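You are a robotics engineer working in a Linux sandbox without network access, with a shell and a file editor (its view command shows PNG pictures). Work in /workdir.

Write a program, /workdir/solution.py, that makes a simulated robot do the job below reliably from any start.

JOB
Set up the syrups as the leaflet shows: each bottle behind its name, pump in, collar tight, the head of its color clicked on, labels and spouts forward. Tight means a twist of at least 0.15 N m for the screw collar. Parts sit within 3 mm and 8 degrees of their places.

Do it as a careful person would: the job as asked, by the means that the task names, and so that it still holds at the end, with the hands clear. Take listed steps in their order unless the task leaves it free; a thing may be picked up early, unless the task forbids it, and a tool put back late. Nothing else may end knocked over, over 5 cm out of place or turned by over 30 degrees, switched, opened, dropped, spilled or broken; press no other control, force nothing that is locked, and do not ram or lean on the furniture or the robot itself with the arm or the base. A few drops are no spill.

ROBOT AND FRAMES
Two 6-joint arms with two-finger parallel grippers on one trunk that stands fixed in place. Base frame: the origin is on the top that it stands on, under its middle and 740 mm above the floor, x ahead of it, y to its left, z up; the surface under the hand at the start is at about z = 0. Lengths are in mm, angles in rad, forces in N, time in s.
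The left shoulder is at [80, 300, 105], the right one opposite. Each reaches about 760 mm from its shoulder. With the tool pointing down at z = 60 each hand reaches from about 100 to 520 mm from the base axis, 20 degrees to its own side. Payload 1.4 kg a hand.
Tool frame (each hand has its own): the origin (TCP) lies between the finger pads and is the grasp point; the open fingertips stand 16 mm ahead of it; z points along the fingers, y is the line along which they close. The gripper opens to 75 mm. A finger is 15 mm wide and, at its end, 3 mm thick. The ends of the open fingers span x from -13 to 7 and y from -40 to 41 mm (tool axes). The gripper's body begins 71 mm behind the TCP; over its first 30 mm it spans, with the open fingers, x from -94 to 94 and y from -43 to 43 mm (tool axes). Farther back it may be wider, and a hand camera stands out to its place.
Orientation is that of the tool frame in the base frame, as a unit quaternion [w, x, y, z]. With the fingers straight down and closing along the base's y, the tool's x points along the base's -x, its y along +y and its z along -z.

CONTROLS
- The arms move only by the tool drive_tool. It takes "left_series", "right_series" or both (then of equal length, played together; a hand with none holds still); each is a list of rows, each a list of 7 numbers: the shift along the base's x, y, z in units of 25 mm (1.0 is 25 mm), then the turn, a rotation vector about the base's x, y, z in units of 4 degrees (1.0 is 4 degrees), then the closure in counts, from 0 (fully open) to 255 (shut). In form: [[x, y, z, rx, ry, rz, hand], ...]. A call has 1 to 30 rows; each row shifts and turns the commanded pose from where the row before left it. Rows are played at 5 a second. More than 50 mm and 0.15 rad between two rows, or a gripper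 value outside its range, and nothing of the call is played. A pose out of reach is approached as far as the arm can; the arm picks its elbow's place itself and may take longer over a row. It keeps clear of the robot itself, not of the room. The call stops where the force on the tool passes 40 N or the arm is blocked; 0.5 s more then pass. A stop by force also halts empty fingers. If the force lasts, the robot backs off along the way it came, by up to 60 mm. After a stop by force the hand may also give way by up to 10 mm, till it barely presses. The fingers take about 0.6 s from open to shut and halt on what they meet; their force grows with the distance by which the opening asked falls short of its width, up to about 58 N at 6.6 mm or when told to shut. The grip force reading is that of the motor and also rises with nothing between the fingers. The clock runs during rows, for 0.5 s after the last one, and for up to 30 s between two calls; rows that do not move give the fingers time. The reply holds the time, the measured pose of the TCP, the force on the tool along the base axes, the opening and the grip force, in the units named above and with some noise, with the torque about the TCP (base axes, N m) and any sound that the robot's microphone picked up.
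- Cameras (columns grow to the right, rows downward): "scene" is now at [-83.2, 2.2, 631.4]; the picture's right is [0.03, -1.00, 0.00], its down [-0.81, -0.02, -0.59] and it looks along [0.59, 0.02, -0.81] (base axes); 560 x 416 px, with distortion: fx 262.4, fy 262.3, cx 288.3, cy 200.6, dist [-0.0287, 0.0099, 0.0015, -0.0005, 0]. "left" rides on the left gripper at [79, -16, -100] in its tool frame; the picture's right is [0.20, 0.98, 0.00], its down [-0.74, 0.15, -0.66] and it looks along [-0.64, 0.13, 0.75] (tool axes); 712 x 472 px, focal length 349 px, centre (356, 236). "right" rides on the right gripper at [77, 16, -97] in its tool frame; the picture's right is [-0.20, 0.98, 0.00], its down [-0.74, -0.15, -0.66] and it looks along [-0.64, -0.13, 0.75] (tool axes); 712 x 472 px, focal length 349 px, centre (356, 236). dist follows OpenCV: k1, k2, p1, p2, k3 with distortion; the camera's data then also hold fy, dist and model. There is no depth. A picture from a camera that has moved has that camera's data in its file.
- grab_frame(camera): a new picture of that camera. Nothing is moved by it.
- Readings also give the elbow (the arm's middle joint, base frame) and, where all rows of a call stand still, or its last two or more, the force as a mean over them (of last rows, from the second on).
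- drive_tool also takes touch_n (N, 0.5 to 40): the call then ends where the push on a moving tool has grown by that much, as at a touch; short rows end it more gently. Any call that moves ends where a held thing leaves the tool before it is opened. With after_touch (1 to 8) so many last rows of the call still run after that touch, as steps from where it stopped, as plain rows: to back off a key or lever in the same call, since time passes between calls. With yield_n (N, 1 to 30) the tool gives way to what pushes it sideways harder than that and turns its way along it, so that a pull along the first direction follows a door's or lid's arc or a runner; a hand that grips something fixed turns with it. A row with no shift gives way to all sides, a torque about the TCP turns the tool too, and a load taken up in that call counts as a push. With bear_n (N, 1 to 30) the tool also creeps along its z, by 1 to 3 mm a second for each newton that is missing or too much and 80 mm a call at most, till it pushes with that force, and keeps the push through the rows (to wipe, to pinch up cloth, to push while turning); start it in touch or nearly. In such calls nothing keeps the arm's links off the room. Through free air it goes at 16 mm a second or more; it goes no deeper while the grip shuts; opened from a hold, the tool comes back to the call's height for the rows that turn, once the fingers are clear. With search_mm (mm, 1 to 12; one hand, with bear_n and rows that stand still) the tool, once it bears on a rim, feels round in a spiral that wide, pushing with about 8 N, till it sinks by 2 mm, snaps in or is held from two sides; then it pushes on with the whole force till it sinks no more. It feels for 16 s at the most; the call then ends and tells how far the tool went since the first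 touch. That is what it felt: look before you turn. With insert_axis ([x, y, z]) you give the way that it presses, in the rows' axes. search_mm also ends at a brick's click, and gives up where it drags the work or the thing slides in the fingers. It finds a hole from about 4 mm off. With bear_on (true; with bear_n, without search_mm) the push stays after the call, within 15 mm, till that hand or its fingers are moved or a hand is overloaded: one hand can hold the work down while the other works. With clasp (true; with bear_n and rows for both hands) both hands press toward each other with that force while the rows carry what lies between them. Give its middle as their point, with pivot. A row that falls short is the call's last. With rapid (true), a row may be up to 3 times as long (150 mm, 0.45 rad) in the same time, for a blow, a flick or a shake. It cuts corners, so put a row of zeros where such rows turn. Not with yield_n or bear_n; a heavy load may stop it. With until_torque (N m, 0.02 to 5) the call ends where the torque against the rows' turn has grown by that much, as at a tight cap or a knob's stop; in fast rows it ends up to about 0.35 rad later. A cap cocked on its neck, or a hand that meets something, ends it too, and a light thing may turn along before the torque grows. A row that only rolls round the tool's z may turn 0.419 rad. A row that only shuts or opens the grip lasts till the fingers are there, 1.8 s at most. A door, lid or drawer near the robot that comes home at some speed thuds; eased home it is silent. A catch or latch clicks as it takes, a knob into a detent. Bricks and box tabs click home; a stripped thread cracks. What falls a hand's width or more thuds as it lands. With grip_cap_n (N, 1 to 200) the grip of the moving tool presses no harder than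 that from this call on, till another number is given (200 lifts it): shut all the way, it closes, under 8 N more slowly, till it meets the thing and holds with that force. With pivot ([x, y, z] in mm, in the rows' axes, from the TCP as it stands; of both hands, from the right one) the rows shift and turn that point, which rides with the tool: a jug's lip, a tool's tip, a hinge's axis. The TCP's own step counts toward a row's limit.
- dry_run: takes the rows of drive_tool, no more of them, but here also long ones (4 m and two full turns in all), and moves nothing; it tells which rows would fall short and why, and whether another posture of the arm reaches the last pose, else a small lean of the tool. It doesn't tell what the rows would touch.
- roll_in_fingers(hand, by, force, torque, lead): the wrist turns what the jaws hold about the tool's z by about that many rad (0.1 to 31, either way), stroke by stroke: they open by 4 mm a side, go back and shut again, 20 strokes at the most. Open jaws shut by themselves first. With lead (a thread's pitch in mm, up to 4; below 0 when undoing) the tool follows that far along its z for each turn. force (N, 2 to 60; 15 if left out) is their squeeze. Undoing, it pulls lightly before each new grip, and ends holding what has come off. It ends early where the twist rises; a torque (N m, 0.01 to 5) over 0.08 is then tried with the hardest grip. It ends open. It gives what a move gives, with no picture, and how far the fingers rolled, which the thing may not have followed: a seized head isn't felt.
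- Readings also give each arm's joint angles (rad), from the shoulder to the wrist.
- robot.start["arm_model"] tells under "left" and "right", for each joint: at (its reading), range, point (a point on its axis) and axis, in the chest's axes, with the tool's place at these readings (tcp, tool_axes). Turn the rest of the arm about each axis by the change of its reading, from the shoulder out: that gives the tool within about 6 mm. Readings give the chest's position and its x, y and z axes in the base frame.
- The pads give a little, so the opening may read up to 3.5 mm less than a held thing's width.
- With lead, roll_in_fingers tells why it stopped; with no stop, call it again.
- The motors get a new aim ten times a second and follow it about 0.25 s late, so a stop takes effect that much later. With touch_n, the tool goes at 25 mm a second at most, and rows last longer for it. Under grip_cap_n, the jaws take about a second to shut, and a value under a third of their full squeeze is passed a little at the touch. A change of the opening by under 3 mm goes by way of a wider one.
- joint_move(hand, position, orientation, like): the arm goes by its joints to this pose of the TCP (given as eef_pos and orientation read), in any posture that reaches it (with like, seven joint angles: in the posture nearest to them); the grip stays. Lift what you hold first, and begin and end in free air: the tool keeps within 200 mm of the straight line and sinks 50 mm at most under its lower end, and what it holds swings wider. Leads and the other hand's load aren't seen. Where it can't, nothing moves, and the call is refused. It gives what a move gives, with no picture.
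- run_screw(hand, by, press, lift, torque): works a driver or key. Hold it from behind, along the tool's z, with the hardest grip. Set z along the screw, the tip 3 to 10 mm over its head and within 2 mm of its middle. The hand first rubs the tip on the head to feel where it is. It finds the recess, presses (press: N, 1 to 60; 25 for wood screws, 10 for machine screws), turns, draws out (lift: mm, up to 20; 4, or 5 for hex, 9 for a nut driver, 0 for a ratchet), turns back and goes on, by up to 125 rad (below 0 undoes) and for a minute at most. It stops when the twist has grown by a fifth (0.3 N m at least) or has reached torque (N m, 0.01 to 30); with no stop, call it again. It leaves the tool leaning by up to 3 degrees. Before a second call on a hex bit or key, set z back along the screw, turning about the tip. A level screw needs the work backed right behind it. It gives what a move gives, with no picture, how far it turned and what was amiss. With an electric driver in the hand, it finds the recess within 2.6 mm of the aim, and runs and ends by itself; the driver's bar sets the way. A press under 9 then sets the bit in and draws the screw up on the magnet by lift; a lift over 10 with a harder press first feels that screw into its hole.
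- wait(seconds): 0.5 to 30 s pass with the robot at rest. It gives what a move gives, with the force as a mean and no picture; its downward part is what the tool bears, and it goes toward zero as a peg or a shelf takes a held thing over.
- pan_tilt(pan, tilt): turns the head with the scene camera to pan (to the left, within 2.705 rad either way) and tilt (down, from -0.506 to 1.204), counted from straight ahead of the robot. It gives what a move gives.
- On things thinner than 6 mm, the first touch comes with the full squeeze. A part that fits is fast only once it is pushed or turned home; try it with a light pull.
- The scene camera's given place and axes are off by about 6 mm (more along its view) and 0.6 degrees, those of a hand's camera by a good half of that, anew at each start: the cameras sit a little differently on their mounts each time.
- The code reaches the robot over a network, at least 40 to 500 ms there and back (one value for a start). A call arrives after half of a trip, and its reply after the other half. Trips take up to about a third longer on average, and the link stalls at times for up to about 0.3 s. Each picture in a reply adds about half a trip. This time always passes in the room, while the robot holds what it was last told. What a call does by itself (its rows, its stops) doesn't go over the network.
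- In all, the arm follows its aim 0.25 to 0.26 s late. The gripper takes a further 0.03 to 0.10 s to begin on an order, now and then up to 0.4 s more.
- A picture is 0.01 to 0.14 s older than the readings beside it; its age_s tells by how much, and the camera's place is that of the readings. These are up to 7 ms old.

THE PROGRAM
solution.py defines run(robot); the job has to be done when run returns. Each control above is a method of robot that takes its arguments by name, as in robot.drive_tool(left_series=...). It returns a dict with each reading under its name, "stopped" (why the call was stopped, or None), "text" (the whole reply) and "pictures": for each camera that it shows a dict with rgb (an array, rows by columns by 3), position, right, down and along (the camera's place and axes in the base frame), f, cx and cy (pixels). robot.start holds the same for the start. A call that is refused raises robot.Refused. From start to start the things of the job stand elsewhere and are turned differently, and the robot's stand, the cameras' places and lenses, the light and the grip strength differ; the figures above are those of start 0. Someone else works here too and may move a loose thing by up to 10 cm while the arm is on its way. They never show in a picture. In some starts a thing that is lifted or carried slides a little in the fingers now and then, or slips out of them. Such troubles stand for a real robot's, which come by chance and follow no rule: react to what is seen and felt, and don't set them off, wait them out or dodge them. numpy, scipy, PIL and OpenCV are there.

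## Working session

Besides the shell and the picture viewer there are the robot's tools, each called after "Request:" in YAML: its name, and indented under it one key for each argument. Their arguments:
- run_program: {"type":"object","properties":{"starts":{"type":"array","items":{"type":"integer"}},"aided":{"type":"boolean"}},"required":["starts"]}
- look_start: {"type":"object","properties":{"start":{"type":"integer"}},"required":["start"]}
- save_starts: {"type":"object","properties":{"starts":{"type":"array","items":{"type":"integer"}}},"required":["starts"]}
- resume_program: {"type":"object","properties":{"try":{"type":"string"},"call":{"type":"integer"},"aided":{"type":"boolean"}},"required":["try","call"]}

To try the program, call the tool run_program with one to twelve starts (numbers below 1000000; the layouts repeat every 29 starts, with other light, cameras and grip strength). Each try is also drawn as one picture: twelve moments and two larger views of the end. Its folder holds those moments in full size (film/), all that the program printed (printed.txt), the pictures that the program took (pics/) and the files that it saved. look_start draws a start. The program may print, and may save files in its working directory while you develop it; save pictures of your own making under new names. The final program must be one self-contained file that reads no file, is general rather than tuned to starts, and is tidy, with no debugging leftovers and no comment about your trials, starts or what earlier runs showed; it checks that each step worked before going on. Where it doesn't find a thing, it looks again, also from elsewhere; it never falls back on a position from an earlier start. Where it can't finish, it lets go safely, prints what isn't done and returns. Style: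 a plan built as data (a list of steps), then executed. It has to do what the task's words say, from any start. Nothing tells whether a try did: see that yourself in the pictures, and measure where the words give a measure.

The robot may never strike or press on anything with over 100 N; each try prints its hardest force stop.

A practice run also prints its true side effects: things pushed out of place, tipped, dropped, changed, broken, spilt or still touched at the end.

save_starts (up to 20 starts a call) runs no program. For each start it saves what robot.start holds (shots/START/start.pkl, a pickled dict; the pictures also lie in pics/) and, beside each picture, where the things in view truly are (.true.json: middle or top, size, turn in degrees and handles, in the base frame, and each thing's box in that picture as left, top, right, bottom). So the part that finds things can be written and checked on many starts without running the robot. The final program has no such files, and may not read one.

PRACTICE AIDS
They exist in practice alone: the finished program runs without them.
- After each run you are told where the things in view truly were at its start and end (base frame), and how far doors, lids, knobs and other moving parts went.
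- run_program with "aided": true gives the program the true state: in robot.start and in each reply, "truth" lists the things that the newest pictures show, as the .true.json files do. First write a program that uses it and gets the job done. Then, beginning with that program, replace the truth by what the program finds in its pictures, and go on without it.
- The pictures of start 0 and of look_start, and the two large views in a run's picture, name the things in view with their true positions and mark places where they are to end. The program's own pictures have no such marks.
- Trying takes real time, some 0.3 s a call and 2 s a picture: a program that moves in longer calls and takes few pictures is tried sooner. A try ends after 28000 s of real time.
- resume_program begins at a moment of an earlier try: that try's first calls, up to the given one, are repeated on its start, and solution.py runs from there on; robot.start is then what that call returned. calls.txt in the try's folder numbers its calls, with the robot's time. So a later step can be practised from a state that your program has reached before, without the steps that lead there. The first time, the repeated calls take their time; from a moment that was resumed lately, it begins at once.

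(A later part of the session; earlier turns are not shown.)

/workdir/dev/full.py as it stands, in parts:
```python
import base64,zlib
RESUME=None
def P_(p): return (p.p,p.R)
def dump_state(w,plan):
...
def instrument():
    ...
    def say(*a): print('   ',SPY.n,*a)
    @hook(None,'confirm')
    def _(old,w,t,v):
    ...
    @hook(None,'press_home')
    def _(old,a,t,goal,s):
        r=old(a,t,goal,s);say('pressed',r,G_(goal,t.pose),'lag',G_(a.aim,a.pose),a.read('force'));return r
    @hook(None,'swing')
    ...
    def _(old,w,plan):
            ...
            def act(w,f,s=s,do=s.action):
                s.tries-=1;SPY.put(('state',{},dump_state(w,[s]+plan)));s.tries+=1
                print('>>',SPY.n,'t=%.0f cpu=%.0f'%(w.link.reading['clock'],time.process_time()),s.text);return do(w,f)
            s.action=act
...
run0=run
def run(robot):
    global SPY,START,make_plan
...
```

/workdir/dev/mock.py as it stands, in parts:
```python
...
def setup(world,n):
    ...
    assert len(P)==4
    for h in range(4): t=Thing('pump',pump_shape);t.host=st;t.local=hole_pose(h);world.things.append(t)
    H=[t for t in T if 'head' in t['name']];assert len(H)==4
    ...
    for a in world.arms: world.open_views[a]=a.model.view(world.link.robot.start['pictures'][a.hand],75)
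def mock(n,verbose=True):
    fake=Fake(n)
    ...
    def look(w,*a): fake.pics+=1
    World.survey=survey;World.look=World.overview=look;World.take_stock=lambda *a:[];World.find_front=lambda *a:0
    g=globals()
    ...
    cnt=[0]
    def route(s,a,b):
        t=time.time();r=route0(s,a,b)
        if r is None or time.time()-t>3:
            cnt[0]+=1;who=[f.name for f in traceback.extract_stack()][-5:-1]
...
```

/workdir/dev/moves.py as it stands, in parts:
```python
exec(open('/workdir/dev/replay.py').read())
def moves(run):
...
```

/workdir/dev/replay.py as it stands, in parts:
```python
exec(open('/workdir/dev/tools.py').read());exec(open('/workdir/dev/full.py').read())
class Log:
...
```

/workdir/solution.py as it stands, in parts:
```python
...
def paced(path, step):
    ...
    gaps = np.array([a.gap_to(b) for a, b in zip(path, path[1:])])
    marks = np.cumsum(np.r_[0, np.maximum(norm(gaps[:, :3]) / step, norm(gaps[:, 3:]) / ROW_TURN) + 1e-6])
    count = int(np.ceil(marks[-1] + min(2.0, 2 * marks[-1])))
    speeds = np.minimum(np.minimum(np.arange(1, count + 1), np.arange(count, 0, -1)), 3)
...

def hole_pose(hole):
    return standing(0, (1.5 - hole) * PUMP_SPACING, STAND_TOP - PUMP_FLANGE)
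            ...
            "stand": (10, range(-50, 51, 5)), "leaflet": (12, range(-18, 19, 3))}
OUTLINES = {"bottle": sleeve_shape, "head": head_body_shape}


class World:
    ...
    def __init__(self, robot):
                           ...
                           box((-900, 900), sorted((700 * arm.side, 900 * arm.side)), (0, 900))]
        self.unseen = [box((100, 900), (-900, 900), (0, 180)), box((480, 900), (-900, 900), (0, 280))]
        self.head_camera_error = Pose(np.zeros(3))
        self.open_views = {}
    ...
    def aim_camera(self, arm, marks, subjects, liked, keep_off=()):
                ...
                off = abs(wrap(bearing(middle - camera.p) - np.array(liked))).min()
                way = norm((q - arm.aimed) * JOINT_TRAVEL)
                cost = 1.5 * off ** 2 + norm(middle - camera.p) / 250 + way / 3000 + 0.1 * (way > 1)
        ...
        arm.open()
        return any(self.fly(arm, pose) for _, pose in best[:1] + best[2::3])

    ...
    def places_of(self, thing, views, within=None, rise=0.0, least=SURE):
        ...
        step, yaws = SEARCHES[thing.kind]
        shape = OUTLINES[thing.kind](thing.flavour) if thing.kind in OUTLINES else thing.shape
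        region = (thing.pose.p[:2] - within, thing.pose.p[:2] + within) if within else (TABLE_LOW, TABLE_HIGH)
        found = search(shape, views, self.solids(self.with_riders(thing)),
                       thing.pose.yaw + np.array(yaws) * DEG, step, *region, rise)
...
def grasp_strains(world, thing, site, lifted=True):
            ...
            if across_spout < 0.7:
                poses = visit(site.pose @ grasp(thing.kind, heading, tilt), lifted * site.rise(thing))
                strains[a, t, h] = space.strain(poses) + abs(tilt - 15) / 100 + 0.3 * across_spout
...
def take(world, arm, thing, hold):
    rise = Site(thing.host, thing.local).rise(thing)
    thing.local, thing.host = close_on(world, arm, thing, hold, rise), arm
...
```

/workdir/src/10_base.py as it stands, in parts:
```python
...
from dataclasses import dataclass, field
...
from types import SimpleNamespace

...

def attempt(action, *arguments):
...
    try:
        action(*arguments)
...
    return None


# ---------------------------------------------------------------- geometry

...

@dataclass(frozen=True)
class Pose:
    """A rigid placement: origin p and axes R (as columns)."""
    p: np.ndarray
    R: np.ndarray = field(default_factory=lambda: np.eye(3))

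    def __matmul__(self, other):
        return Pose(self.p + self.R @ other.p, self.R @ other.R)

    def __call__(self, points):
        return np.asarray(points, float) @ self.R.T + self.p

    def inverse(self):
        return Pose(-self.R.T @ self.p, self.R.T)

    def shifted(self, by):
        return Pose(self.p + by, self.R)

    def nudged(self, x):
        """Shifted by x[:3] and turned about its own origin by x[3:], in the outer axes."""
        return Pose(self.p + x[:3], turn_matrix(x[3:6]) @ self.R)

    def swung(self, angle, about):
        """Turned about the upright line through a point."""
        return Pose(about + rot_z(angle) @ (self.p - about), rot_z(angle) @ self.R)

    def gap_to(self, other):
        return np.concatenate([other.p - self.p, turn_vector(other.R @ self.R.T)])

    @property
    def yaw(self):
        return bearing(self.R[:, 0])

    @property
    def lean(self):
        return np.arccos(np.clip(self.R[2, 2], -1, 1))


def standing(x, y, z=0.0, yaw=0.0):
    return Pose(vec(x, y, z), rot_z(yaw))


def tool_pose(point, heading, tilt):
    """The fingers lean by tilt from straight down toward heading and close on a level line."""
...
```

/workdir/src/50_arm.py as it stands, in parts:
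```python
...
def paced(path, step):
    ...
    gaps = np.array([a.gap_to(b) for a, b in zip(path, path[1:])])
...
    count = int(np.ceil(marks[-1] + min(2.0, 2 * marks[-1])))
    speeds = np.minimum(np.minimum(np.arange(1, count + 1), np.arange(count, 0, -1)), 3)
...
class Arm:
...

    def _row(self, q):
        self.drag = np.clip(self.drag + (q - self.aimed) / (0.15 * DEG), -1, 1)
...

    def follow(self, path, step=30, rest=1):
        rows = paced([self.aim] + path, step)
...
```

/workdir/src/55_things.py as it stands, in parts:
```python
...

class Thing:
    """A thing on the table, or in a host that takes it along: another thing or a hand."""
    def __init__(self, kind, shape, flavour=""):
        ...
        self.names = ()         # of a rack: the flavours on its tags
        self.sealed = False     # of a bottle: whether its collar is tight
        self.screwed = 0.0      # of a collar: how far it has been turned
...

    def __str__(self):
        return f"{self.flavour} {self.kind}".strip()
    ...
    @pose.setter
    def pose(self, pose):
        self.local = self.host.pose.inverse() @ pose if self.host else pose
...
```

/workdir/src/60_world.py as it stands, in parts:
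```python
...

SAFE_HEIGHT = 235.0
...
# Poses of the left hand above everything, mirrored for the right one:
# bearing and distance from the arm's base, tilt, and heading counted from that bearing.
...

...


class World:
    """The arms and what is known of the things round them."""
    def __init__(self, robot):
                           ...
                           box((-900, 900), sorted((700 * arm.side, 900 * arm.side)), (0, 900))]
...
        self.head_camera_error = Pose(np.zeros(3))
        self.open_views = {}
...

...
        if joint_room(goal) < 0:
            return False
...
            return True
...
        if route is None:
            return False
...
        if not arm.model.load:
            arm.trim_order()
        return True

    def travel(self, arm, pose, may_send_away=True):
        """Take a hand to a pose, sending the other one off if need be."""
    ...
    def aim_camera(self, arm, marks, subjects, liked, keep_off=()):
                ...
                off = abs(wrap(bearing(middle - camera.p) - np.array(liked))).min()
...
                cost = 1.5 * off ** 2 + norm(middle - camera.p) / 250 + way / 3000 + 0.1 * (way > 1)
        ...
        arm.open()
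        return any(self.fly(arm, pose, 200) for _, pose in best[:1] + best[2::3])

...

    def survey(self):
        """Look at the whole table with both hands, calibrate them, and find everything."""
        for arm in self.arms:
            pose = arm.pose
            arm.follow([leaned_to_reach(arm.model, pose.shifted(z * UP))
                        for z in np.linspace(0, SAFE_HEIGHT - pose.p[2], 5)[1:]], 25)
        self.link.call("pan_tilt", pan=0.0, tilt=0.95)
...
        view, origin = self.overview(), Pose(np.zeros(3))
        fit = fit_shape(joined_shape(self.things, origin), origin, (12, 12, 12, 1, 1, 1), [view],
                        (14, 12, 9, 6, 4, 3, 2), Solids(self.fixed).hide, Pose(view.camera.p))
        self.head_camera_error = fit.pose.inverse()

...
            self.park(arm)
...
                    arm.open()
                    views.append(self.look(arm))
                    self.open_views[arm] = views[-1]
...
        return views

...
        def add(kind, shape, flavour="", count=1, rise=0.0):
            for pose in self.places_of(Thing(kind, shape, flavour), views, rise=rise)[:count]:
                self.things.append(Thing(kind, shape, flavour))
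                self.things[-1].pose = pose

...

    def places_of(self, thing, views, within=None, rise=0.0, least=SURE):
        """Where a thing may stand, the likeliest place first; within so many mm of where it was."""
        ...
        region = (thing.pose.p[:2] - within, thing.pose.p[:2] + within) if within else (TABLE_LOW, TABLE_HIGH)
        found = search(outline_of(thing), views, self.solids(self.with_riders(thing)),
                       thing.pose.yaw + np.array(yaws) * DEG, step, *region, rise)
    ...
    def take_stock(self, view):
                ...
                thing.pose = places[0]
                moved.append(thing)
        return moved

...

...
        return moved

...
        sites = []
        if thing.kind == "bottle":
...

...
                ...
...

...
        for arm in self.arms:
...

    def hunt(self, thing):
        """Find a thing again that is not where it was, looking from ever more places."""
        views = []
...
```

```bash
cd /workdir && python - <<'E'
exec(open('dev/ed.py').read())
# ---- things
span(70,'@dataclass(frozen=True)\nclass Site:','def grasp(kind','''def free_height(thing, host):
    """How high over its place a thing is free to move sideways."""
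    return HOVER + (GRIPS[thing.kind].depth if host else 12)


''')
sub(70,'site.rise(thing)','free_height(thing, site.host)',0)
sub(70,'Site(thing.host, thing.local).rise(thing)','free_height(thing, thing.host)')
sub(70,'Site(thing.host, thing.local)','thing.site',0)
span(55,'def hole_pose','class Thing:','''@dataclass(frozen=True)
class Site:
    """A place for a thing: in a host's frame or, without a host, on the table."""
    host: object
    local: Pose

    @property
    def pose(self):
        return self.host.pose @ self.local if self.host else self.local

    def turned(self, angle):
        return Site(self.host, self.local.swung(angle, self.local.p))


def cup_site(rack, slot):
    return Site(rack, Pose(cup_offset(slot) + CUP_FLOOR * UP))


def hole_site(stand, hole):
    return Site(stand, standing(0, (1.5 - hole) * PUMP_SPACING, STAND_TOP - PUMP_FLANGE))


def seat_site(bottle, kind):
    """Where a part goes on a bottle in the rack, facing forward."""
    height = {"pump": PUMP_SEAT, "collar": COLLAR_LOOSE, "head": HEAD_SEAT}[kind]
    return Site(bottle, standing(0, 0, height, -bottle.local.yaw))


''')
span(55,'        self.sealed = False','    def __str__','''        self.sealed = False     # of a bottle: whether its collar is tight
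        self.screwed = 0.0      # of a collar: how far it has been turned
        self.balked = False     # of a held thing: whether it would not go into its place as it is held

''')
span(55,'''    @property
    def pose(self):
        return self.host.pose @ self.local if self.host else self.local

    @pose.setter''','    def pose(self, pose)','''    @property
    def site(self):
        return Site(self.host, self.local)

    @site.setter
    def site(self, site):
        self.host, self.local = site.host, site.local

    @property
    def pose(self):
        return self.site.pose

    @pose.setter
''')
# ---- arm
sub(50,'''    marks = np.cumsum(np.r_[0, np.maximum(norm(gaps[:, :3]) / step, norm(gaps[:, 3:]) / ROW_TURN) + 1e-6])
''','''    turn = ROW_TURN * np.minimum(np.divide(step, 12), 1)
    marks = np.cumsum(np.r_[0, np.maximum(norm(gaps[:, :3]) / step, norm(gaps[:, 3:]) / turn) + 1e-6])
''')
# ---- world
span(60,'    def fly(self','    def travel(','''    def fly(self, arm, pose, effort=2500):
        """Take a hand to a pose, the slower the closer it passes things. Gives whether there was a way."""
        space, goal = self.space(arm), arm.model.motors_for(pose)
        if joint_room(goal) < 0:
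            return False
        if joint_distance(goal, arm.aimed) < 1:
            return True
        route = space.route(arm.aimed, goal, effort)
        if route is None:
            return False
        steps = np.clip([8 + 0.7 * space.gaps(q).min() for q in route], 8, 26 if self.part_of(arm) else 38)
        arm.follow([arm.model.tool(q) for q in route], steps, 2)
        if not arm.model.load:
            arm.trim_order()
        return True

''')
sub(60,'way = norm((q - arm.aimed) * JOINT_TRAVEL)','way = joint_distance(q, arm.aimed)')
sub(60,'any(self.fly(arm, pose) for _, pose in best[:1] + best[2::3])','any(self.fly(arm, pose, 200) for _, pose in best[:1] + best[2::3])')
span(60,'    def survey(self):','    def places_of(','''    def survey(self):
        """Look at the whole table with both hands, calibrate them, and find everything."""
        for arm in self.arms:
            pose = arm.pose
            arm.follow([leaned_to_reach(arm.model, pose.shifted(z * UP))
                        for z in np.linspace(0, SAFE_HEIGHT - pose.p[2], 5)[1:]], 25)
        self.link.call("pan_tilt", pan=0.0, tilt=0.95)
        views = self.tour()
        if attempt(self.find_all, views) or len(self.things) < THINGS_IN_ALL:
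            self.things, self.unseen = [], UNSEEN
            self.find_all(views + self.tour(aside=11))
        back = max(thing.pose.p[0] + (200 if thing.kind == "leaflet" else 60) for thing in self.things)
        self.unseen = [box((back, 1200), (-900, 900), (0, 900))]
        if not self.every("leaflet"):
            self.unseen.append(box((110, 600), (-300, 300), (0, 280)).placed(self.the("rack").pose))
        view, origin = self.overview(), Pose(np.zeros(3))
        fit = fit_shape(joined_shape(self.things, origin), origin, (12, 12, 12, 1, 1, 1), [view],
                        (14, 12, 9, 6, 4, 3, 2), Solids(self.fixed).hide, Pose(view.camera.p))
        self.head_camera_error = fit.pose.inverse()

    def tour(self, aside=0):
        """Views from all round, taken by the empty hands so many degrees aside from the usual stops."""
        views, arms = [], [arm for arm in self.arms if not self.part_of(arm)]
        for arm in arms[1:]:
            self.park(arm)
        for arm in arms:
            for angle, *stop in SURVEY:
                pose = self.high_pose(arm, angle + aside, *stop)
                if pose and self.fly(arm, pose, 600):
                    arm.open()
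                    views.append(self.look(arm))
                    self.open_views[arm] = views[-1]
            self.park(arm, False)
        return views

    def find_all(self, views):
        def add(kind, shape, flavour="", count=1, rise=0.0):
            for pose in self.places_of(Thing(kind, shape, flavour), views, rise=rise)[:count]:
                self.things.append(Thing(kind, shape, flavour))
                self.things[-1].pose = pose

        calibration, self.unseen = Calibration([arm.model for arm in self.arms], views), []
        for name in FLAVOURS:
            add("bottle", bottle_shape(name), name, rise=10)
        add("rack", rack_shape(["colour"] * 4), rise=10)
        if not self.every("rack"):
            self.unseen = UNSEEN
        rack = self.the("rack")
        rack.names = tag_names(rack.pose, views)
        rack.shape = rack_shape(rack.names)
        calibration.anchor(self.things)
        add("leaflet", leaflet_shape)
        add("stand", stand_shape)
        add("collar", collar_shape, count=4)
        for name in FLAVOURS:
            add("head", head_shape(name), name)
        for thing in self.things:
            self.find_front(thing, views)
        calibration.anchor(self.things)
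        for stand, hole in itertools.product(self.every("stand"), range(4)):
            self.things.append(Thing("pump", pump_shape))
            self.things[-1].site = hole_site(stand, hole)

''')
sub(60,'''        self.unseen = [box((100, 900), (-900, 900), (0, 180)), box((480, 900), (-900, 900), (0, 280))]
''','''        self.unseen = UNSEEN
''')
sub(60,'''SAFE_HEIGHT = 235.0
''','''SAFE_HEIGHT = 235.0
UNSEEN = [box((100, 900), (-900, 900), (0, 180)), box((480, 900), (-900, 900), (0, 280))]
THINGS_IN_ALL = 19
''')
sub(60,'''                moved.append(thing)
        return moved
''','''                moved.append(thing)
        return moved

    def follow_nudges(self, views):
        """Notice if the rack or the stand has been shifted a little, with all that is in it."""
        for base in self.every("rack") + self.every("stand"):
            group = self.with_riders(base)
            shape, solids = joined_shape(group, base.pose), self.solids(group)
            near = nearest_views(views, shape, base.pose, 4)
            score, seen = presence(shape, base.pose, near, solids)
            if seen > 0.4:
                pose = fit_shape(shape, base.pose, (8, 8, 0, 0, 0, 2), near, (9, 7, 5, 4, 3, 2), solids.hide).pose
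                if presence(shape, pose, near, solids)[0] > max(SURE, score + 0.06):
                    print(f"The {base} has shifted.")
                    base.pose = pose

    def review(self):
        view = self.overview()
        moved = self.take_stock(view)
        self.follow_nudges([view])
        return moved

    def seats_for(self, thing):
        """The free sites in other things that can take a thing."""
        racked = [bottle for bottle in self.every("bottle") if bottle.host in self.every("rack")]
        sites = []
        if thing.kind == "bottle":
            sites = [cup_site(rack, slot) for rack in self.every("rack") for slot in range(4)]
        elif thing.kind == "pump":
            sites = [hole_site(stand, hole) for stand in self.every("stand") for hole in range(4)]
            sites += [seat_site(bottle, "pump") for bottle in racked]
        elif thing.kind in ("collar", "head"):
            sites = [seat_site(bottle, thing.kind) for bottle in racked if self.part_of(bottle, "pump")]
        others = [other.pose.p for other in self.every(thing.kind) if other is not thing]
        return [site for site in sites if all(norm(site.pose.p - other) > 20 for other in others)]

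    def likeliest_site(self, thing, views, within):
        """Where a thing shows best, on the table or in another thing; or None."""
        solids, options = self.solids(self.with_riders(thing)), []
        for pose in self.places_of(thing, views, within) if thing.kind in SEARCHES else ():
            options.append((presence(outline_of(thing), pose, views, solids)[0], Site(None, pose)))
        for site in self.seats_for(thing):
            screens = self.solids(self.with_riders(site.host) + [thing])
            near = nearest_views(views, thing.shape, site.pose, 4)
            if near and norm((site.pose.p - thing.pose.p)[:2]) < 60:
                pose = fit_shape(outline_of(thing), site.pose, (2, 2, 3, 0, 0, 0), near, (7, 5, 3, 2), screens.hide).pose
                score = presence(outline_of(thing), pose, near, screens)[0]
                options.append((score, thing.site if norm(site.pose.p - thing.pose.p) < 8 and thing.host else site))
        score, site = max(options, key=lambda option: option[0], default=(0, None))
        return site if score > SURE else None
''')
span(60,'    def hunt(self',None,'''    def look_round(self, thing):
        """Views of where a thing was and of the table round it."""
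        foot = thing.pose.p * (1, 1, 0)
        marks = foot + np.array([80 * toward(a) + 20 * UP for a in range(6)] + [(0, 0, z) for z in (20, 100, 180)])
        views = [self.overview()]
        for arm in self.arms:
            self.aim_camera(arm, marks, [thing], [bearing(foot - arm.model.base)])
        return views + [self.look(arm) for arm in self.arms] + [self.overview()]

    def hunt(self, thing):
        """Find a thing again that is not where it was, looking from ever more places."""
        views = []
        for look, within in ((partial(self.look_round, thing), 160), (self.tour, None)):
            views += look()
            self.follow_nudges(views)
            site = self.likeliest_site(thing, views, within)
            if site:
                thing.site = site
                self.find_front(thing, views)
                return
        self.things = [t for t in self.things if t not in self.with_riders(thing)]
        raise Failure(f"the {thing} is nowhere to be seen")


''')
sub(60,'''OUTLINES = {"bottle": sleeve_shape, "head": head_body_shape}
''','''

def outline_of(thing):
    """A thing's shape; of a bottle or a head, just the part that looks the same from all sides."""
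    plain = {"bottle": sleeve_shape, "head": head_body_shape}
    return plain[thing.kind](thing.flavour) if thing.kind in plain else thing.shape
''')
sub(60,'''        shape = OUTLINES[thing.kind](thing.flavour) if thing.kind in OUTLINES else thing.shape
''','')
sub(60,'found = search(shape, views,','found = search(outline_of(thing), views,')
sub(10,'from types import','from functools import partial\nfrom types import')
span(80,'def attempt(','def execute(','')
sub(10,'''# ---------------------------------------------------------------- geometry''','''def attempt(action, *arguments):
    """Gives the trouble that an action ended in, or None."""
    try:
        action(*arguments)
    except (Failure, ArithmeticError, AttributeError, LookupError, TypeError, ValueError, cv2.error) as trouble:
        return trouble
    return None


# ---------------------------------------------------------------- geometry''')
E
cat > tmp/nudge.py <<'E'
exec(open('/workdir/dev/replay.py').read())
for run in sys.argv[1:]:
    L=Log(run);o=[]
    for S in L.states:
        n=S['call']+1
        if n not in L.calls or L.calls[n][1].get('camera')!='scene': continue
        w=L.world(n);v=L.view(w,n);r=w.the('rack')
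        for b in w.every('bottle'):
            if b.host is r: b.local=standing(*cup_site(r,r.names.index(b.flavour)).local.p,b.local.yaw)
        row=[]
        for base in (r,w.the('stand')):
            group=w.with_riders(base);shape,solids=joined_shape(group,base.pose),w.solids(group)
            s,seen=presence(shape,base.pose,[v],solids);t=time.time()
            p=fit_shape(shape,base.pose,(8,8,0,0,0,2),[v],(9,7,5,4,3,2),solids.hide).pose
            row.append('%.2f>%.2f (%.2f) %s %.1f'%(s,presence(shape,p,[v],solids)[0],seen,(p.p-base.pose.p)[:2].round(0),(p.yaw-base.pose.yaw)/DEG))
        T=[t for t in v.truth if t['name']=='pump rack']
        print(n,*row,T and (T[0]['centre'][:2],T[0]['yaw']))
E
python tmp/nudge.py 020_start20 020_start14 | sed 's/  */ /g'
```

```text
64 0.73>0.74 (1.00) [ 0. -0.] 0.0 0.44>0.47 (1.00) [-1. 1.] -0.1 []
91 0.73>0.73 (1.00) [ 0. -0.] 0.0 0.44>0.47 (1.00) [-1. 1.] -0.0 []
134 0.52>0.52 (0.46) [ 0. -0.] 0.0 0.45>0.47 (1.00) [-1. 1.] -0.1 ([275.0, -40.0], -90.0)
173 0.50>0.50 (0.61) [ 0. -0.] -0.2 0.00>0.00 (0.00) [0. 0.] 0.0 []
218 0.37>0.37 (0.32) [ 0. -0.] -0.2 0.39>0.44 (0.47) [-1. 1.] -0.0 ([275.0, -40.0], -90.0)
278 0.33>0.31 (0.30) [-0. -0.] -0.2 0.29>0.30 (0.12) [-1. 0.] 0.4 ([275.0, -40.0], -90.0)
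342 0.36>0.36 (0.58) [ 0. -0.] -0.1 0.00>0.00 (0.00) [0. 0.] 0.0 ([275.0, -40.0], -90.0)
396 0.37>0.36 (0.51) [0. 0.] 0.2 0.15>0.17 (0.04) [-1. 2.] 0.3 ([275.0, -40.0], -90.0)
453 0.35>0.35 (0.60) [ 0. -0.] -0.1 0.31>0.33 (0.16) [ 0. -2.] 0.2 []
515 0.31>0.31 (0.52) [ 0. -0.] -0.1 0.16>0.11 (0.03) [-1. 2.] 0.0 []
564 0.30>0.30 (0.18) [-1. 1.] 0.7 0.43>0.49 (0.37) [-2. 2.] 1.2 []
614 0.34>0.33 (0.54) [1. 0.] -0.1 0.51>0.50 (0.56) [-1. 1.] 0.3 ([275.0, -40.0], -90.0)
659 0.36>0.36 (0.59) [ 0. -0.] -0.2 0.54>0.58 (0.57) [-1. 1.] 0.4 []
736 0.42>0.42 (0.77) [1. 0.] 0.2 0.51>0.50 (0.39) [-1. 0.] 0.3 []
872 0.39>0.39 (0.79) [ 0. -0.] 0.0 0.56>0.57 (0.73) [-1. 1.] 0.6 []
1038 0.28>0.40 (1.00) [-10. -0.] -3.3 0.65>0.66 (1.00) [-1. 1.] 0.6 []
1190 0.27>0.36 (0.79) [-10. -0.] -3.1 0.62>0.63 (0.87) [-1. 1.] 0.6 ([264.0, -40.0], -93.0)
1298 0.25>0.37 (0.88) [-11. 0.] -3.1 0.47>0.50 (0.39) [-1. 1.] 0.4 []
1299 0.26>0.37 (0.88) [-11. 0.] -3.1 0.47>0.49 (0.39) [-1. 1.] 0.5 []
1300 0.26>0.37 (0.88) [-11. 0.] -3.1 0.48>0.50 (0.39) [-1. 1.] 0.5 []
1301 0.26>0.37 (0.88) [-11. 0.] -3.2 0.47>0.50 (0.39) [-1. 1.] 0.5 []
1372 0.21>0.23 (0.17) [-2. -1.] -0.1 0.67>0.66 (0.58) [-1. 2.] 0.2 []
1406 0.34>0.35 (0.88) [-1. -0.] 0.2 0.37>0.42 (0.28) [-2. 1.] 0.2 []
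1406 0.34>0.35 (0.88) [-1. -0.] 0.2 0.37>0.42 (0.28) [-2. 1.] 0.2 []
64 0.68>0.67 (1.00) [-0. -0.] -0.1 0.49>0.49 (1.00) [-1. 1.] 0.0 []
104 0.25>0.25 (0.12) [0. 0.] 0.7 0.30>0.27 (0.16) [ 7. -5.] -0.2 ([375.0, -40.0], -90.0)
151 0.45>0.45 (0.85) [-0. 0.] 0.2 0.42>0.43 (0.53) [-1. 1.] 0.1 []
192 0.38>0.37 (0.51) [-1. -0.] -0.4 0.10>0.10 (0.02) [ 0. -1.] 0.1 []
274 0.25>0.26 (0.41) [ 1. -0.] 0.1 0.48>0.49 (1.00) [-1. 1.] -0.0 []
334 0.36>0.37 (0.59) [0. 0.] 0.3 0.24>0.24 (0.18) [ 4. -1.] -0.3 ([375.0, -40.0], -90.0)
391 0.35>0.35 (0.75) [0. 0.] 0.2 0.18>0.14 (0.10) [ 5. -1.] -0.9 ([375.0, -40.0], -90.0)
453 0.32>0.32 (0.71) [ 0. -0.] -0.0 0.25>0.24 (0.07) [ 5. -4.] -0.0 ([375.0, -40.0], -90.0)
522 0.29>0.29 (0.47) [ 0. -0.] -0.1 0.06>0.06 (0.01) [0. 0.] 0.0 ([375.0, -40.0], -90.0)
566 0.38>0.38 (0.25) [-0. 1.] 0.5 0.59>0.61 (0.72) [-2. -0.] -1.9 []
607 0.40>0.40 (0.57) [-0. 1.] 0.3 0.73>0.72 (0.54) [-3. -1.] -1.4 []
650 0.41>0.41 (0.46) [-1. 1.] 0.6 0.63>0.65 (0.64) [-2. 1.] -0.8 ([375.0, -40.0], -90.0)
720 0.38>0.38 (0.85) [0. 1.] -0.0 0.54>0.56 (0.43) [-0. 1.] -0.7 []
870 0.38>0.38 (0.92) [1. 1.] 0.1 0.63>0.67 (0.69) [-3. 1.] -1.3 []
1105 0.37>0.37 (0.83) [1. 1.] 0.1 0.65>0.69 (0.79) [-3. 1.] -1.2 ([375.0, -40.0], -90.0)
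1106 0.38>0.37 (0.83) [1. 1.] 0.1 0.65>0.69 (0.79) [-2. 1.] -1.2 ([375.0, -40.0], -90.0)
1225 0.39>0.39 (0.87) [1. 0.] 0.1 0.39>0.41 (0.24) [ 2. -1.] -0.1 []
1390 0.41>0.41 (0.68) [1. 0.] 0.1 0.71>0.74 (1.00) [-3. 0.] -1.7 []
1429 0.39>0.39 (0.95) [1. 0.] 0.1 0.64>0.67 (0.86) [-2. 0.] -1.7 []
1462 0.39>0.40 (0.87) [1. 0.] -0.0 0.74>0.77 (0.73) [-3. 1.] -1.7 []
1505 0.44>0.44 (0.74) [1. 0.] 0.1 0.58>0.60 (0.49) [-2. 1.] -0.9 []
```

```bash
cd /workdir && python - <<'E'
exec(open('dev/ed.py').read())
span(60,'            if seen > 0.4:\n                pose = fit_shape(shape, base.pose','    def review(','''            if seen > 0.45:
                pose = fit_shape(shape, base.pose, (8, 8, 0, 0, 0, 2), near, (9, 7, 5, 4, 3, 2), solids.hide).pose
                shift = norm(pose.p - base.pose.p) + 80 * abs(wrap(pose.yaw - base.pose.yaw))
                if shift > 4.5 and presence(shape, pose, near, solids)[0] > max(0.28, score + 0.03):
                    print(f"The {base} has shifted.")
                    base.pose = pose

''')
sub(70,'''    base.pose = standing(*seen.p[:2], before.p[2], seen.yaw)
''','''    if base.host is None:
        base.pose = standing(*seen.p[:2], 0, seen.yaw)
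''')
sub(70,'''    thing.local, thing.host = close_on(world, arm, thing, hold, rise), arm
''','''    thing.site, thing.balked = Site(arm, close_on(world, arm, thing, hold, rise)), False
''')
sub(70,'''    if seen is None:
        raise Missing(site.host)
    return standing(''','''    if seen is None and site.host.kind == "bottle":
        raise Missing(group[0])
    if seen is None:
        if world.review():
            raise Failure("things have been moved")
        return site.pose
    return standing(''')
span(70,'    posted = world.aim_camera(helper','    arm.line(arm.pose.shifted(-UP), 4)','''    crossing = arm.side * (arm.pose.p - site.pose.p)[1] < -40
    posted = not crossing and world.aim_camera(helper, marks, subjects, sideways, swept)
    if world.take_stock(world.look(helper)) if posted else world.review():
        raise Failure("things have been moved")
    post = helper.aimed
    world.travel(arm, tool.shifted((rise + OVERSHOOT) * UP))
    if not posted or helper.aimed is not post:
        if not world.aim_camera(helper, marks, subjects, sideways, swept):
            world.make_room(arm, visit(tool, rise))
    for count in range(3):
        goal, snaps = line_up(world, arm, thing, site), arm.link.snaps
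        height = lower(arm, thing, goal)
        if in_rack and thing.kind == "head":
            seated = height < 8.5 and press_home(arm, goal @ thing.local.inverse(), snaps)
        else:
            seated = -7 < height < (4 if site.host else 4 + 8 * count)
        if seated:
            break
        arm.line(arm.pose, 4)
        arm.line(goal.shifted(rise * UP) @ thing.local.inverse(), 8)
    else:
        thing.balked = True
        raise Failure(f"the {thing} did not go into its place")
''')
sub(70,'''def press_home(arm, thing, goal, snaps):
    """Press ever harder, straight down, until one more snap has been heard."""
    tool = goal @ thing.local.inverse()
''','''def press_home(arm, tool, snaps):
    """Press ever harder, straight down, until one more snap has been heard."""
''')
span(70,'    sites = free_spots(world, thing)\n','    for site in sites:','''    sites = free_spots(world, thing)[:40]
    if thing.kind == "pump":
        sites = [site for site in world.seats_for(thing) if site.host.kind == "stand"]
''')
span(70,'def bring(','        leaves = grasp_strains','''def empty_hands(world):
    for arm in world.arms:
        if world.part_of(arm):
            set_aside(world, arm)


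def bring(world, things, site):
    """Bring the handiest of some like things to a site, by way of the table if one grasp won't do."""
    for _ in range(3):
        for held in things:
            suited = held.host in world.arms and not held.balked and suited_site(world, held.host, held, site)
            if suited:
                return put(world, held.host, held, suited)
        empty_hands(world)
        world.review()
''')
sub(70,'''                strains[a, t, h] = space.strain(poses) + abs(tilt - 15) / 100 + 0.3 * across_spout
''','''                strains[a, t, h] = space.strain(poses) + abs(tilt - 15) / 100 + 0.3 * across_spout
        strains[a] += ramp(-arm.side * site.pose.p[1], 0, 300)
''')
sub(70,'(76, 83, 90, 95), (86, 101))','(76, 83, 90, 95), (86, 101, 111))')
sub(70,'''    raise Failure("the collar turns without getting tight")''','''    collar.screwed = FREE_THREAD
    raise Failure("the collar turns without getting tight")''')
# ---- job
sub(80,'''FACING_LIMIT = 3.5 * DEG
''','''ROUGHLY, CLOSELY, WELL_ENOUGH = 12 * DEG, 3 * DEG, 5 * DEG     # how far a front may be off
''')
span(80,'def add_part(','def clear_the_front','''def add_part(world, bottle, kind, flavour=""):
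    if not world.part_of(bottle, kind):
        loose = [thing for thing in world.every(kind)
                 if thing.flavour == flavour and thing.host not in world.every("bottle")]
        if not loose:
            raise Failure(f"no {kind} was found for the {bottle}")
        bring(world, loose, seat_site(bottle, kind))
        height_over_seat(world, world.part_of(bottle, kind), [world.look(arm) for arm in world.arms])


def stand_bottle(world, flavour):
    bottle, rack = world.the("bottle", flavour), world.the("rack")
    cup = cup_site(rack, rack.names.index(flavour))
    if bottle.host is not rack or norm(bottle.pose.p - cup.pose.p) > 20:
        bring(world, [bottle], cup)
    confirm(world, bottle, [world.look(arm) for arm in world.arms])


def face_label(world, flavour, limit):
    bottle = racked(world, flavour)
    for count in range(6):
        doubt = world.find_front(bottle, look_over(world, bottle, 60, 110, 40))
        if abs(bottle.local.yaw) < max(limit, WELL_ENOUGH * (count > 2)) and doubt < 12 * DEG + limit:
            return
        turned = turn(world, world.part_of(bottle, "collar") or bottle, -bottle.local.yaw or DEG)
        bottle.pose = bottle.pose.swung(turned, bottle.pose.p)
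    raise Failure("the label does not come to face forward")


def insert_pump(world, flavour):
    add_part(world, racked(world, flavour), "pump")


def slip_on_collar(world, flavour):
    add_part(world, racked(world, flavour, "pump"), "collar")


''')
sub(80,'''    views, front = [], bottle.host.pose.yaw
''','''    empty_hands(world)
    views, front = [], bottle.host.pose.yaw
''')
sub(80,'''    takes = grasp_strains(world, thing, Site(None, thing.pose))
    arm, hold, spot = stopover(world, thing, takes, np.zeros(takes.shape), lambda site: distance(site) > 110)
''','''    takes = grasp_strains(world, thing, thing.site)
    arm, hold, spot = stopover(world, thing, takes, np.zeros(takes.shape), lambda site: distance(site) > 110)
''')
sub(80,'''    world.take_stock(world.overview())
    for _ in range(3):
        plan = plan_twist''','''    empty_hands(world)
    world.review()
    for _ in range(5):
        plan = plan_twist''')
sub(80,'add_part(world, bottle, "head", HEAD_SEAT, flavour)','add_part(world, bottle, "head", flavour)')
span(80,'def face_spout(','@dataclass\nclass Step','''def press_again(world, head):
    strains = grasp_strains(world, head, head.site, lifted=False)
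    cost, a, hold = best_transfer("head", strains, strains)
    if cost == np.inf:
        raise Failure(f"no hand can press the {head} down")
    arm = world.arms[a]
    close_on(world, arm, head, hold)
    press_home(arm, arm.pose, arm.link.snaps)
    arm.line(arm.pose, 4)
    let_go(arm, GRIPS["head"].width)


def face_spout(world, flavour):
    """Turn the head to the front; the bottle may turn along, so its label is checked each time."""
    bottle = racked(world, flavour, "head")
    head = world.part_of(bottle, "head")
    for count in range(5):
        face_label(world, flavour, WELL_ENOUGH)
        views = look_over(world, bottle, 165, 235, 35)
        world.find_front(head, views)
        off = wrap(head.pose.yaw - bottle.host.pose.yaw)
        if height_over_seat(world, head, views) > 2.5:
            press_again(world, head)
        elif abs(off) > (WELL_ENOUGH if count else (CLOSELY + WELL_ENOUGH) / 2):
            head.pose = head.pose.swung(turn(world, head, -off), head.pose.p)
        else:
            return
    raise Failure("the head does not come to sit right")


''')
sub(80,'''("turn the {} label forward", face_label)''','''("turn the {} label forward", partial(face_label, limit=ROUGHLY))''')
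sub(80,'''back to the front", face_label)''','''back to the front", partial(face_label, limit=CLOSELY))''')
span(80,'def recover(','def execute(','''def draw_back(world, arm):
    """Take a hand off what it may touch: upward if it holds something, else back along its fingers."""
    space, held = world.space(arm), world.part_of(arm)
    way, options = UP if held else -arm.pose.R[:, 2], []
    for distance in range(0, 160 if held else 70, 10):
        pose = arm.pose.shifted(distance * way)
        options.append((space.strain([pose], -99, 0) + 0.005 * distance, pose))
        if options[-1][0] > (np.inf if held else 2 * options[0][0] + 1):
            break
    best = min(options, key=lambda option: option[0])
    if best is not options[0]:
        arm.line(best[1], 10)


def recover(world, trouble):
    """After a failed step: open the empty hands, draw both back, and find what has gone missing."""
    missing = [trouble.thing] if isinstance(trouble, Missing) else []
    world.link.call("wait", seconds=1.0)
    for arm in world.arms:
        held = world.part_of(arm)
        if held and not holds(arm, held):
            held.hand_to(None)
            held.pose = standing(*held.pose.p, held.pose.yaw)
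            missing.append(held)
        if not world.part_of(arm):
            arm.model.load = 0.0
            if arm.closure == 255:
                arm.open(np.clip(arm.opening + 18, 45, FULL_OPENING))
    for arm in sorted(world.arms, key=lambda arm: -arm.pose.p[2]):
        attempt(draw_back, world, arm)
    for thing in missing:
        world.hunt(thing)


''')
span(80,'def run(robot):',None,'''def lay_down(world, arm):
    """Lower what a hand still holds onto free table, and let go of it."""
    thing = world.part_of(arm)
    for spot in free_spots(world, thing)[:40]:
        site = suited_site(world, arm, thing, spot, any_yaw=True)
        if site and world.fly(arm, site.pose.shifted(30 * UP) @ thing.local.inverse()):
            lower(arm, thing, site.pose)
            thing.hand_to(None)
            return let_go(arm, GRIPS[thing.kind].width)
    raise Failure(f"there is no place to leave the {thing}")


def clear_hands(world):
    for arm in sorted(world.arms, key=lambda arm: world.part_of(arm) is None):
        for way_out in (set_aside, lay_down):
            trouble = world.part_of(arm) and attempt(way_out, world, arm)
            if trouble:
                attempt(recover, world, trouble)
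        attempt(world.park, arm)


def run(robot):
    world, plan = World(robot), make_plan()
    trouble = attempt(world.survey)
    if trouble:
        print(f"Could not survey the table: {trouble}.")
    undone = plan if trouble else execute(world, plan)
    clear_hands(world)
    for step in undone:
        print(f"Not done: {step.text}.")
    if not undone:
        print("All four syrups are set up.")
''')
# dev
sub('/workdir/dev/full.py',"""    def _(old,a,t,goal,s):
        r=old(a,t,goal,s);say('pressed',r,G_(goal,t.pose),""","""    def _(old,a,tool,s):
        r=old(a,tool,s);say('pressed',r,G_(tool,a.pose),""")
sub('/workdir/dev/mock.py',"World.take_stock=lambda *a:[];","World.take_stock=lambda *a:[];World.follow_nudges=lambda *a:None;")
sub('/workdir/dev/mock.py',"def route(s,a,b):\n        t=time.time();r=route0(s,a,b)","def route(s,a,b,e):\n        t=time.time();r=route0(s,a,b,e)")
sub('/workdir/dev/mock.py',"if r is None or time.time()-t>3:","if e>200 and (r is None or time.time()-t>2):")
E
cat tmp/tw.py; rm tmp/routes/* tmp/mock/*; cat > dev/mockall.sh <<'E'
#!/bin/bash
cd /workdir; printf '%s\n' "$@" | xargs -P2 -I{} sh -c 'OMP_NUM_THREADS=1 python -u dev/mock.py {} > tmp/mock/{}.txt 2>&1'
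for n in "$@"; do grep -h -E "Could|ROUTE|Error" tmp/mock/$n.txt | head -4 | sed 's/  */ /g' | cut -c1-190; echo "$(grep -h START tmp/mock/$n.txt) takes $(grep -c ' take ' tmp/mock/$n.txt) noaim $(grep -c 'aim .* False' tmp/mock/$n.txt) strokes $(grep -o 'stroke -[0-9]*' tmp/mock/$n.txt | cut -d- -f2 | xargs)"; done
E
chmod +x dev/mockall.sh; dev/mockall.sh 12 13 15 19 21 26 27 24
```

```text
import sys;A=sys.argv[1:];sys.argv=sys.argv[:1]
exec(open('/workdir/dev/mock.py').read())
def assembled(n):
    fake=Fake(n);w=World(fake);w.unseen=[];setup(w,n);r=w.the('rack')
    for k,(f,p,c) in enumerate(zip(FLAVOURS,w.every('pump'),w.every('collar'))):
        b=w.the('bottle',f);b.host=r;b.local=Pose(cup_offset(k)+16*UP);p.host=c.host=b;p.local=standing(0,0,PUMP_SEAT);c.local=standing(0,0,COLLAR_LOOSE)
    return w
def d(p): return 'h%.0f t%.0f'%(wrap(bearing(p.R[:,1])-np.pi/2)/DEG,np.arccos(-p.R[2,2])/DEG)
for n in map(int,A):
    w=assembled(n);o=[]
    for f in FLAVOURS:
        b=w.the('bottle',f);c=w.part_of(b,'collar');r=plan_twist(w,b,c);m=''
        if not r: r=plan_twist(w,b,c,w.every('head'));m='*'
        o.append(m+('NONE' if not r else '%s %s %.0f/%s z%.0f'%(r[0].hand[0],d(r[1]),r[2]/DEG,d(r[3]),r[3].p[2])))
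    print(n,w.the('rack').pose.p[:2].round(),' | '.join(o),flush=True)
NameError: name 'hole_pose' is not defined. Did you mean: 'tool_pose'?
    t=time.time();run(fake);print('START',n,'clock %.0f'%fake.t,'calls',fake.calls,'pics',fake.pics,'cpu %.0f'%(time.time()-t)) takes 0 noaim 0 strokes 
NameError: name 'hole_pose' is not defined. Did you mean: 'tool_pose'?
    t=time.time();run(fake);print('START',n,'clock %.0f'%fake.t,'calls',fake.calls,'pics',fake.pics,'cpu %.0f'%(time.time()-t)) takes 0 noaim 0 strokes 
NameError: name 'hole_pose' is not defined. Did you mean: 'tool_pose'?
    t=time.time();run(fake);print('START',n,'clock %.0f'%fake.t,'calls',fake.calls,'pics',fake.pics,'cpu %.0f'%(time.time()-t)) takes 0 noaim 0 strokes 
NameError: name 'hole_pose' is not defined. Did you mean: 'tool_pose'?
    t=time.time();run(fake);print('START',n,'clock %.0f'%fake.t,'calls',fake.calls,'pics',fake.pics,'cpu %.0f'%(time.time()-t)) takes 0 noaim 0 strokes 
NameError: name 'hole_pose' is not defined. Did you mean: 'tool_pose'?
    t=time.time();run(fake);print('START',n,'clock %.0f'%fake.t,'calls',fake.calls,'pics',fake.pics,'cpu %.0f'%(time.time()-t)) takes 0 noaim 0 strokes 
NameError: name 'hole_pose' is not defined. Did you mean: 'tool_pose'?
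    t=time.time();run(fake);print('START',n,'clock %.0f'%fake.t,'calls',fake.calls,'pics',fake.pics,'cpu %.0f'%(time.time()-t)) takes 0 noaim 0 strokes 
NameError: name 'hole_pose' is not defined. Did you mean: 'tool_pose'?
    t=time.time();run(fake);print('START',n,'clock %.0f'%fake.t,'calls',fake.calls,'pics',fake.pics,'cpu %.0f'%(time.time()-t)) takes 0 noaim 0 strokes 
NameError: name 'hole_pose' is not defined. Did you mean: 'tool_pose'?
    t=time.time();run(fake);print('START',n,'clock %.0f'%fake.t,'calls',fake.calls,'pics',fake.pics,'cpu %.0f'%(time.time()-t)) takes 0 noaim 0 strokes 
```

```bash
cd /workdir && python - <<'E'
exec(open('dev/ed.py').read())
sub('/workdir/dev/mock.py',"t.host=st;t.local=hole_pose(h)","t.site=hole_site(st,h)")
sub('/workdir/dev/mock.py',"def mock(n,","""attempt0=attempt
def attempt(*a):
    t=attempt0(*a)
    if t and not isinstance(t,Failure): traceback.print_exception(t,file=sys.stdout)
    return t
def mock(n,""")
sub('/workdir/dev/full.py',"    @hook(None,'confirm')","""    @hook(None,'attempt')
    def _(old,*a):
        t=old(*a)
        if t and not isinstance(t,Failure): traceback.print_exception(t,file=sys.stdout)
        return t
    @hook(World,'hunt')
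    def _(old,w,t):
        say('hunt',t,t.pose.p.round());r=old(w,t);say('found',t,t.host and str(t.host),t.pose.p.round(),true_(t));return r
    @hook(None,'confirm')""")
sub('/workdir/dev/full.py',"""print('>>',SPY.n,'t=%.0f cpu=%.0f'%(w.link.reading['clock'],time.process_time()),s.text);return do(w,f)""","""print('>>',SPY.n,'t=%.0f cpu=%.0f wall=%.0f'%(w.link.reading['clock'],time.process_time(),time.time()-T0),s.text)
                if time.time()-T0>WALL: raise RuntimeError('wall clock cap')
                return do(w,f)""")
sub('/workdir/dev/full.py',"RESUME=None\n","RESUME=None;T0=time.time();WALL=9000\n")
E
dev/mockall.sh 12 13 15 19 21 26
```

```text
 if norm(d[:3])>50 or norm(d[3:])>.15: raise RuntimeError(f'row too long {d}')
RuntimeError: row too long [ -2.12 -3.48 -20.58 0.15 -0.02 -0.01]
    t=time.time();run(fake);print('START',n,'clock %.0f'%fake.t,'calls',fake.calls,'pics',fake.pics,'cpu %.0f'%(time.time()-t)) takes 13 noaim 1 strokes 70
START 13 clock 920 calls 399 pics 234 cpu 88 takes 18 noaim 2 strokes 70 40 40 40
 ROUTE 15 1 left True 2.5s ['attempt', 'tighten_collar', 'travel', 'fly'] [295. 143. 118.] head -65 tilt 65 -> [ 344. -158. 113.] head -8 tilt 95
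START 15 clock 1055 calls 484 pics 260 cpu 96 takes 20 noaim 2 strokes 40 60 60 80
 ROUTE 19 1 left True 2.6s ['attempt', 'tighten_collar', 'travel', 'fly'] [290. 122. 152.] head -52 tilt 65 -> [ 288. -146. 123.] head -16 tilt 95
START 19 clock 1028 calls 427 pics 243 cpu 102 takes 20 noaim 3 strokes 60 70 40 70
Could not slip a collar over the lemon pump: no hand can bring the collar to its place.
Could not slip a collar over the lemon pump: no hand can bring the collar to its place.
Could not screw the lemon collar tight: the lemon bottle has no collar.
Could not screw the lemon collar tight: the lemon bottle has no collar.
START 21 clock 910 calls 443 pics 225 cpu 74 takes 17 noaim 2 strokes 50 50 60
START 26 clock 914 calls 410 pics 230 cpu 73 takes 17 noaim 1 strokes 50 60 60 70
```

```bash
cd /workdir && python - <<'E'
exec(open('dev/ed.py').read())
span(50,'    def _row(self, q):','    def follow(','''    def _rows(self, q):
        self.drag = np.clip(self.drag + (q - self.aimed) / (0.15 * DEG), -1, 1)
        before, self.aimed = self.order, q
        self.order = chain(self.model.base, q + self.drag * STICTION)[0]
        gap = before.gap_to(self.order)
        count = int(max(norm(gap[:3]) / 48, norm(gap[3:]) / 0.145)) + 1
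        return [(gap / count / ROW_UNITS).tolist() + [self.closure]] * count

    def play(self, poses, **options):
        """Send poses as rows; a stop of any kind ends the motion."""
        angles = [self.model.motors_for(pose) for pose in poses]
        if min(map(joint_room, angles)) < min(0, joint_room(self.aimed) - 0.005):
            raise Failure(f"a pose is out of the {self.hand} arm's reach")
        rows = [row for q in angles for row in self._rows(q)]
        try:
            for first in range(0, len(rows), 30):
                reply = self.link.call("drive_tool", **{self.hand + "_series": rows[first:first + 30]}, **options)
                shortfalls = re.findall(r"short by ([\\d.]+) mm and ([\\d.]+) rad", reply["text"])
                if reply["stopped"] or any(float(mm) > 15 or float(rad) > 0.2 for mm, rad in shortfalls):
                    raise Failure(f"the {self.hand} arm stopped: {reply['stopped'] or 'out of reach'}")
        except Failure:
            self.take_reading_as_order()
            raise

''')
E
cat > tmp/c21.py <<'E'
import sys;sys.argv=sys.argv[:1]
exec(open('/workdir/dev/mock.py').read())
for n in range(29):
    fake=Fake(n);w=World(fake);w.unseen=[];setup(w,n);r=w.the('rack')
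    for k,(f,p) in enumerate(zip(FLAVOURS,w.every('pump'))):
        b=w.the('bottle',f);b.site=cup_site(r,k);p.site=seat_site(b,'pump')
    o=[]
    for c in w.every('collar')+w.every('head'):
        s=grasp_strains(w,c,c.site)
        if s.min()>2.2 or np.isfinite(s).sum()<15: o.append('%s %s %.1f n%d'%(c,c.pose.p[:2].round(),s.min(),np.isfinite(s).sum()))
    if o: print(n,'stand',w.the('stand').pose.p[:2].round(),round(w.the('stand').pose.yaw/DEG),'leaf',w.the('leaflet').pose.p[:2].round(),o)
E
python tmp/c21.py
```

```text
14 stand [ 501. -378.] -12 leaf [556. -14.] ['collar [ 499. -212.] 1.4 n9']
16 stand [ 515. -495.] 30 leaf [ 522. -115.] ['collar [ 477. -334.] 1.3 n12']
21 stand [ 482. -361.] 2 leaf [563.   1.] ['collar [ 492. -207.] inf n0']
22 stand [ 466. -337.] 3 leaf [540.  46.] ['collar [ 472. -174.] 2.0 n1']
```

View /workdir/shots/21/pics/000_scene.png

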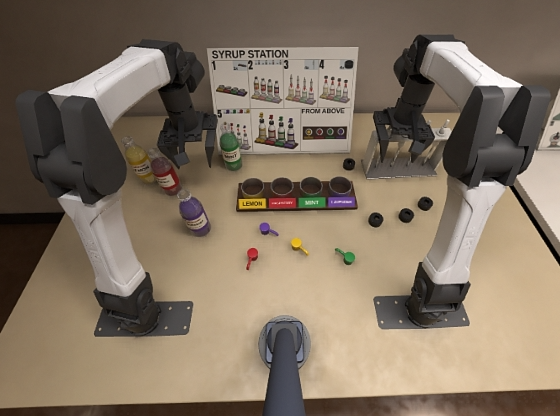

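```bash
cd /workdir && cat > tmp/c21.py <<'E'
import sys;sys.argv=sys.argv[:1]
exec(open('/workdir/dev/mock.py').read())
def nm(i): return 'fin' if i<34 else 'palm%d'%(i-34) if i<56 else 'cam' if i==56 else 'link%d'%(i-57)
for n in (21,22,14):
  for full in (0,1):
    fake=Fake(n);w=World(fake);w.unseen=[];setup(w,n);r=w.the('rack')
    if full:
      for k,(f,p) in enumerate(zip(FLAVOURS,w.every('pump'))):
        b=w.the('bottle',f);b.site=cup_site(r,k);p.site=seat_site(b,'pump')
    c=max(w.every('collar'),key=lambda c:c.pose.p[0]);o=[]
    for arm in w.arms:
        sp=Space(arm.model,w.solids(),57)
        for t in range(-9,50,4):
            for h in range(-180,180,5):
                Q=[arm.model.motors_for(p) for p in visit(c.pose@grasp('collar',h*DEG,t),22)]
                if min(map(joint_room,Q))>3.5*DEG:
                    G=np.array([sp.gaps(q) for q in Q]);G[:,:34]+=5;k,i=np.unravel_index(G.argmin(),G.shape);o.append((round(G.min()),arm.hand[0],t,h,int(k),nm(i)))
    print(n,full,sorted(o)[::-1][:6])
E
python tmp/c21.py
```

```text
21 0 [(8, 'r', 43, -70, 0, 'cam'), (6, 'r', 47, -70, 3, 'cam'), (5, 'r', -1, 130, 0, 'cam'), (2, 'r', 39, -70, 0, 'palm12'), (2, 'r', 3, 130, 3, 'palm3'), (2, 'r', 3, 125, 0, 'cam')]
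21 1 [(-3, 'r', 35, -75, 0, 'palm12'), (-4, 'r', 3, 35, 0, 'palm21'), (-4, 'r', 3, 30, 3, 'palm0'), (-5, 'r', 35, -70, 0, 'palm12'), (-5, 'r', 7, 40, 3, 'palm0'), (-6, 'r', 47, -70, 2, 'palm0')]
22 0 [(9, 'r', 3, 135, 3, 'palm3'), (9, 'r', -1, 135, 0, 'cam'), (6, 'r', 7, 130, 3, 'palm3'), (6, 'r', 3, 130, 0, 'cam'), (4, 'r', -5, 135, 0, 'cam'), (3, 'r', 3, 35, 0, 'palm21')]
22 1 [(3, 'r', 3, 35, 0, 'palm21'), (3, 'r', 3, 30, 3, 'palm0'), (1, 'r', 3, 25, 3, 'palm0'), (0, 'r', 7, 40, 0, 'palm21'), (0, 'r', 7, 35, 3, 'palm0'), (0, 'r', 3, 20, 3, 'palm0')]
14 0 [(12, 'r', 3, 60, 0, 'palm21'), (12, 'r', 3, 55, 0, 'fin'), (12, 'r', 3, 50, 0, 'fin'), (12, 'r', 3, 45, 3, 'palm0'), (11, 'r', 47, -70, 0, 'fin'), (11, 'r', 43, -70, 0, 'fin')]
14 1 [(12, 'r', 3, 60, 0, 'palm21'), (12, 'r', 3, 55, 0, 'fin'), (12, 'r', 3, 50, 0, 'fin'), (12, 'r', 3, 45, 3, 'palm0'), (11, 'r', 35, -75, 0, 'fin'), (11, 'r', 7, 60, 0, 'palm20')]
```

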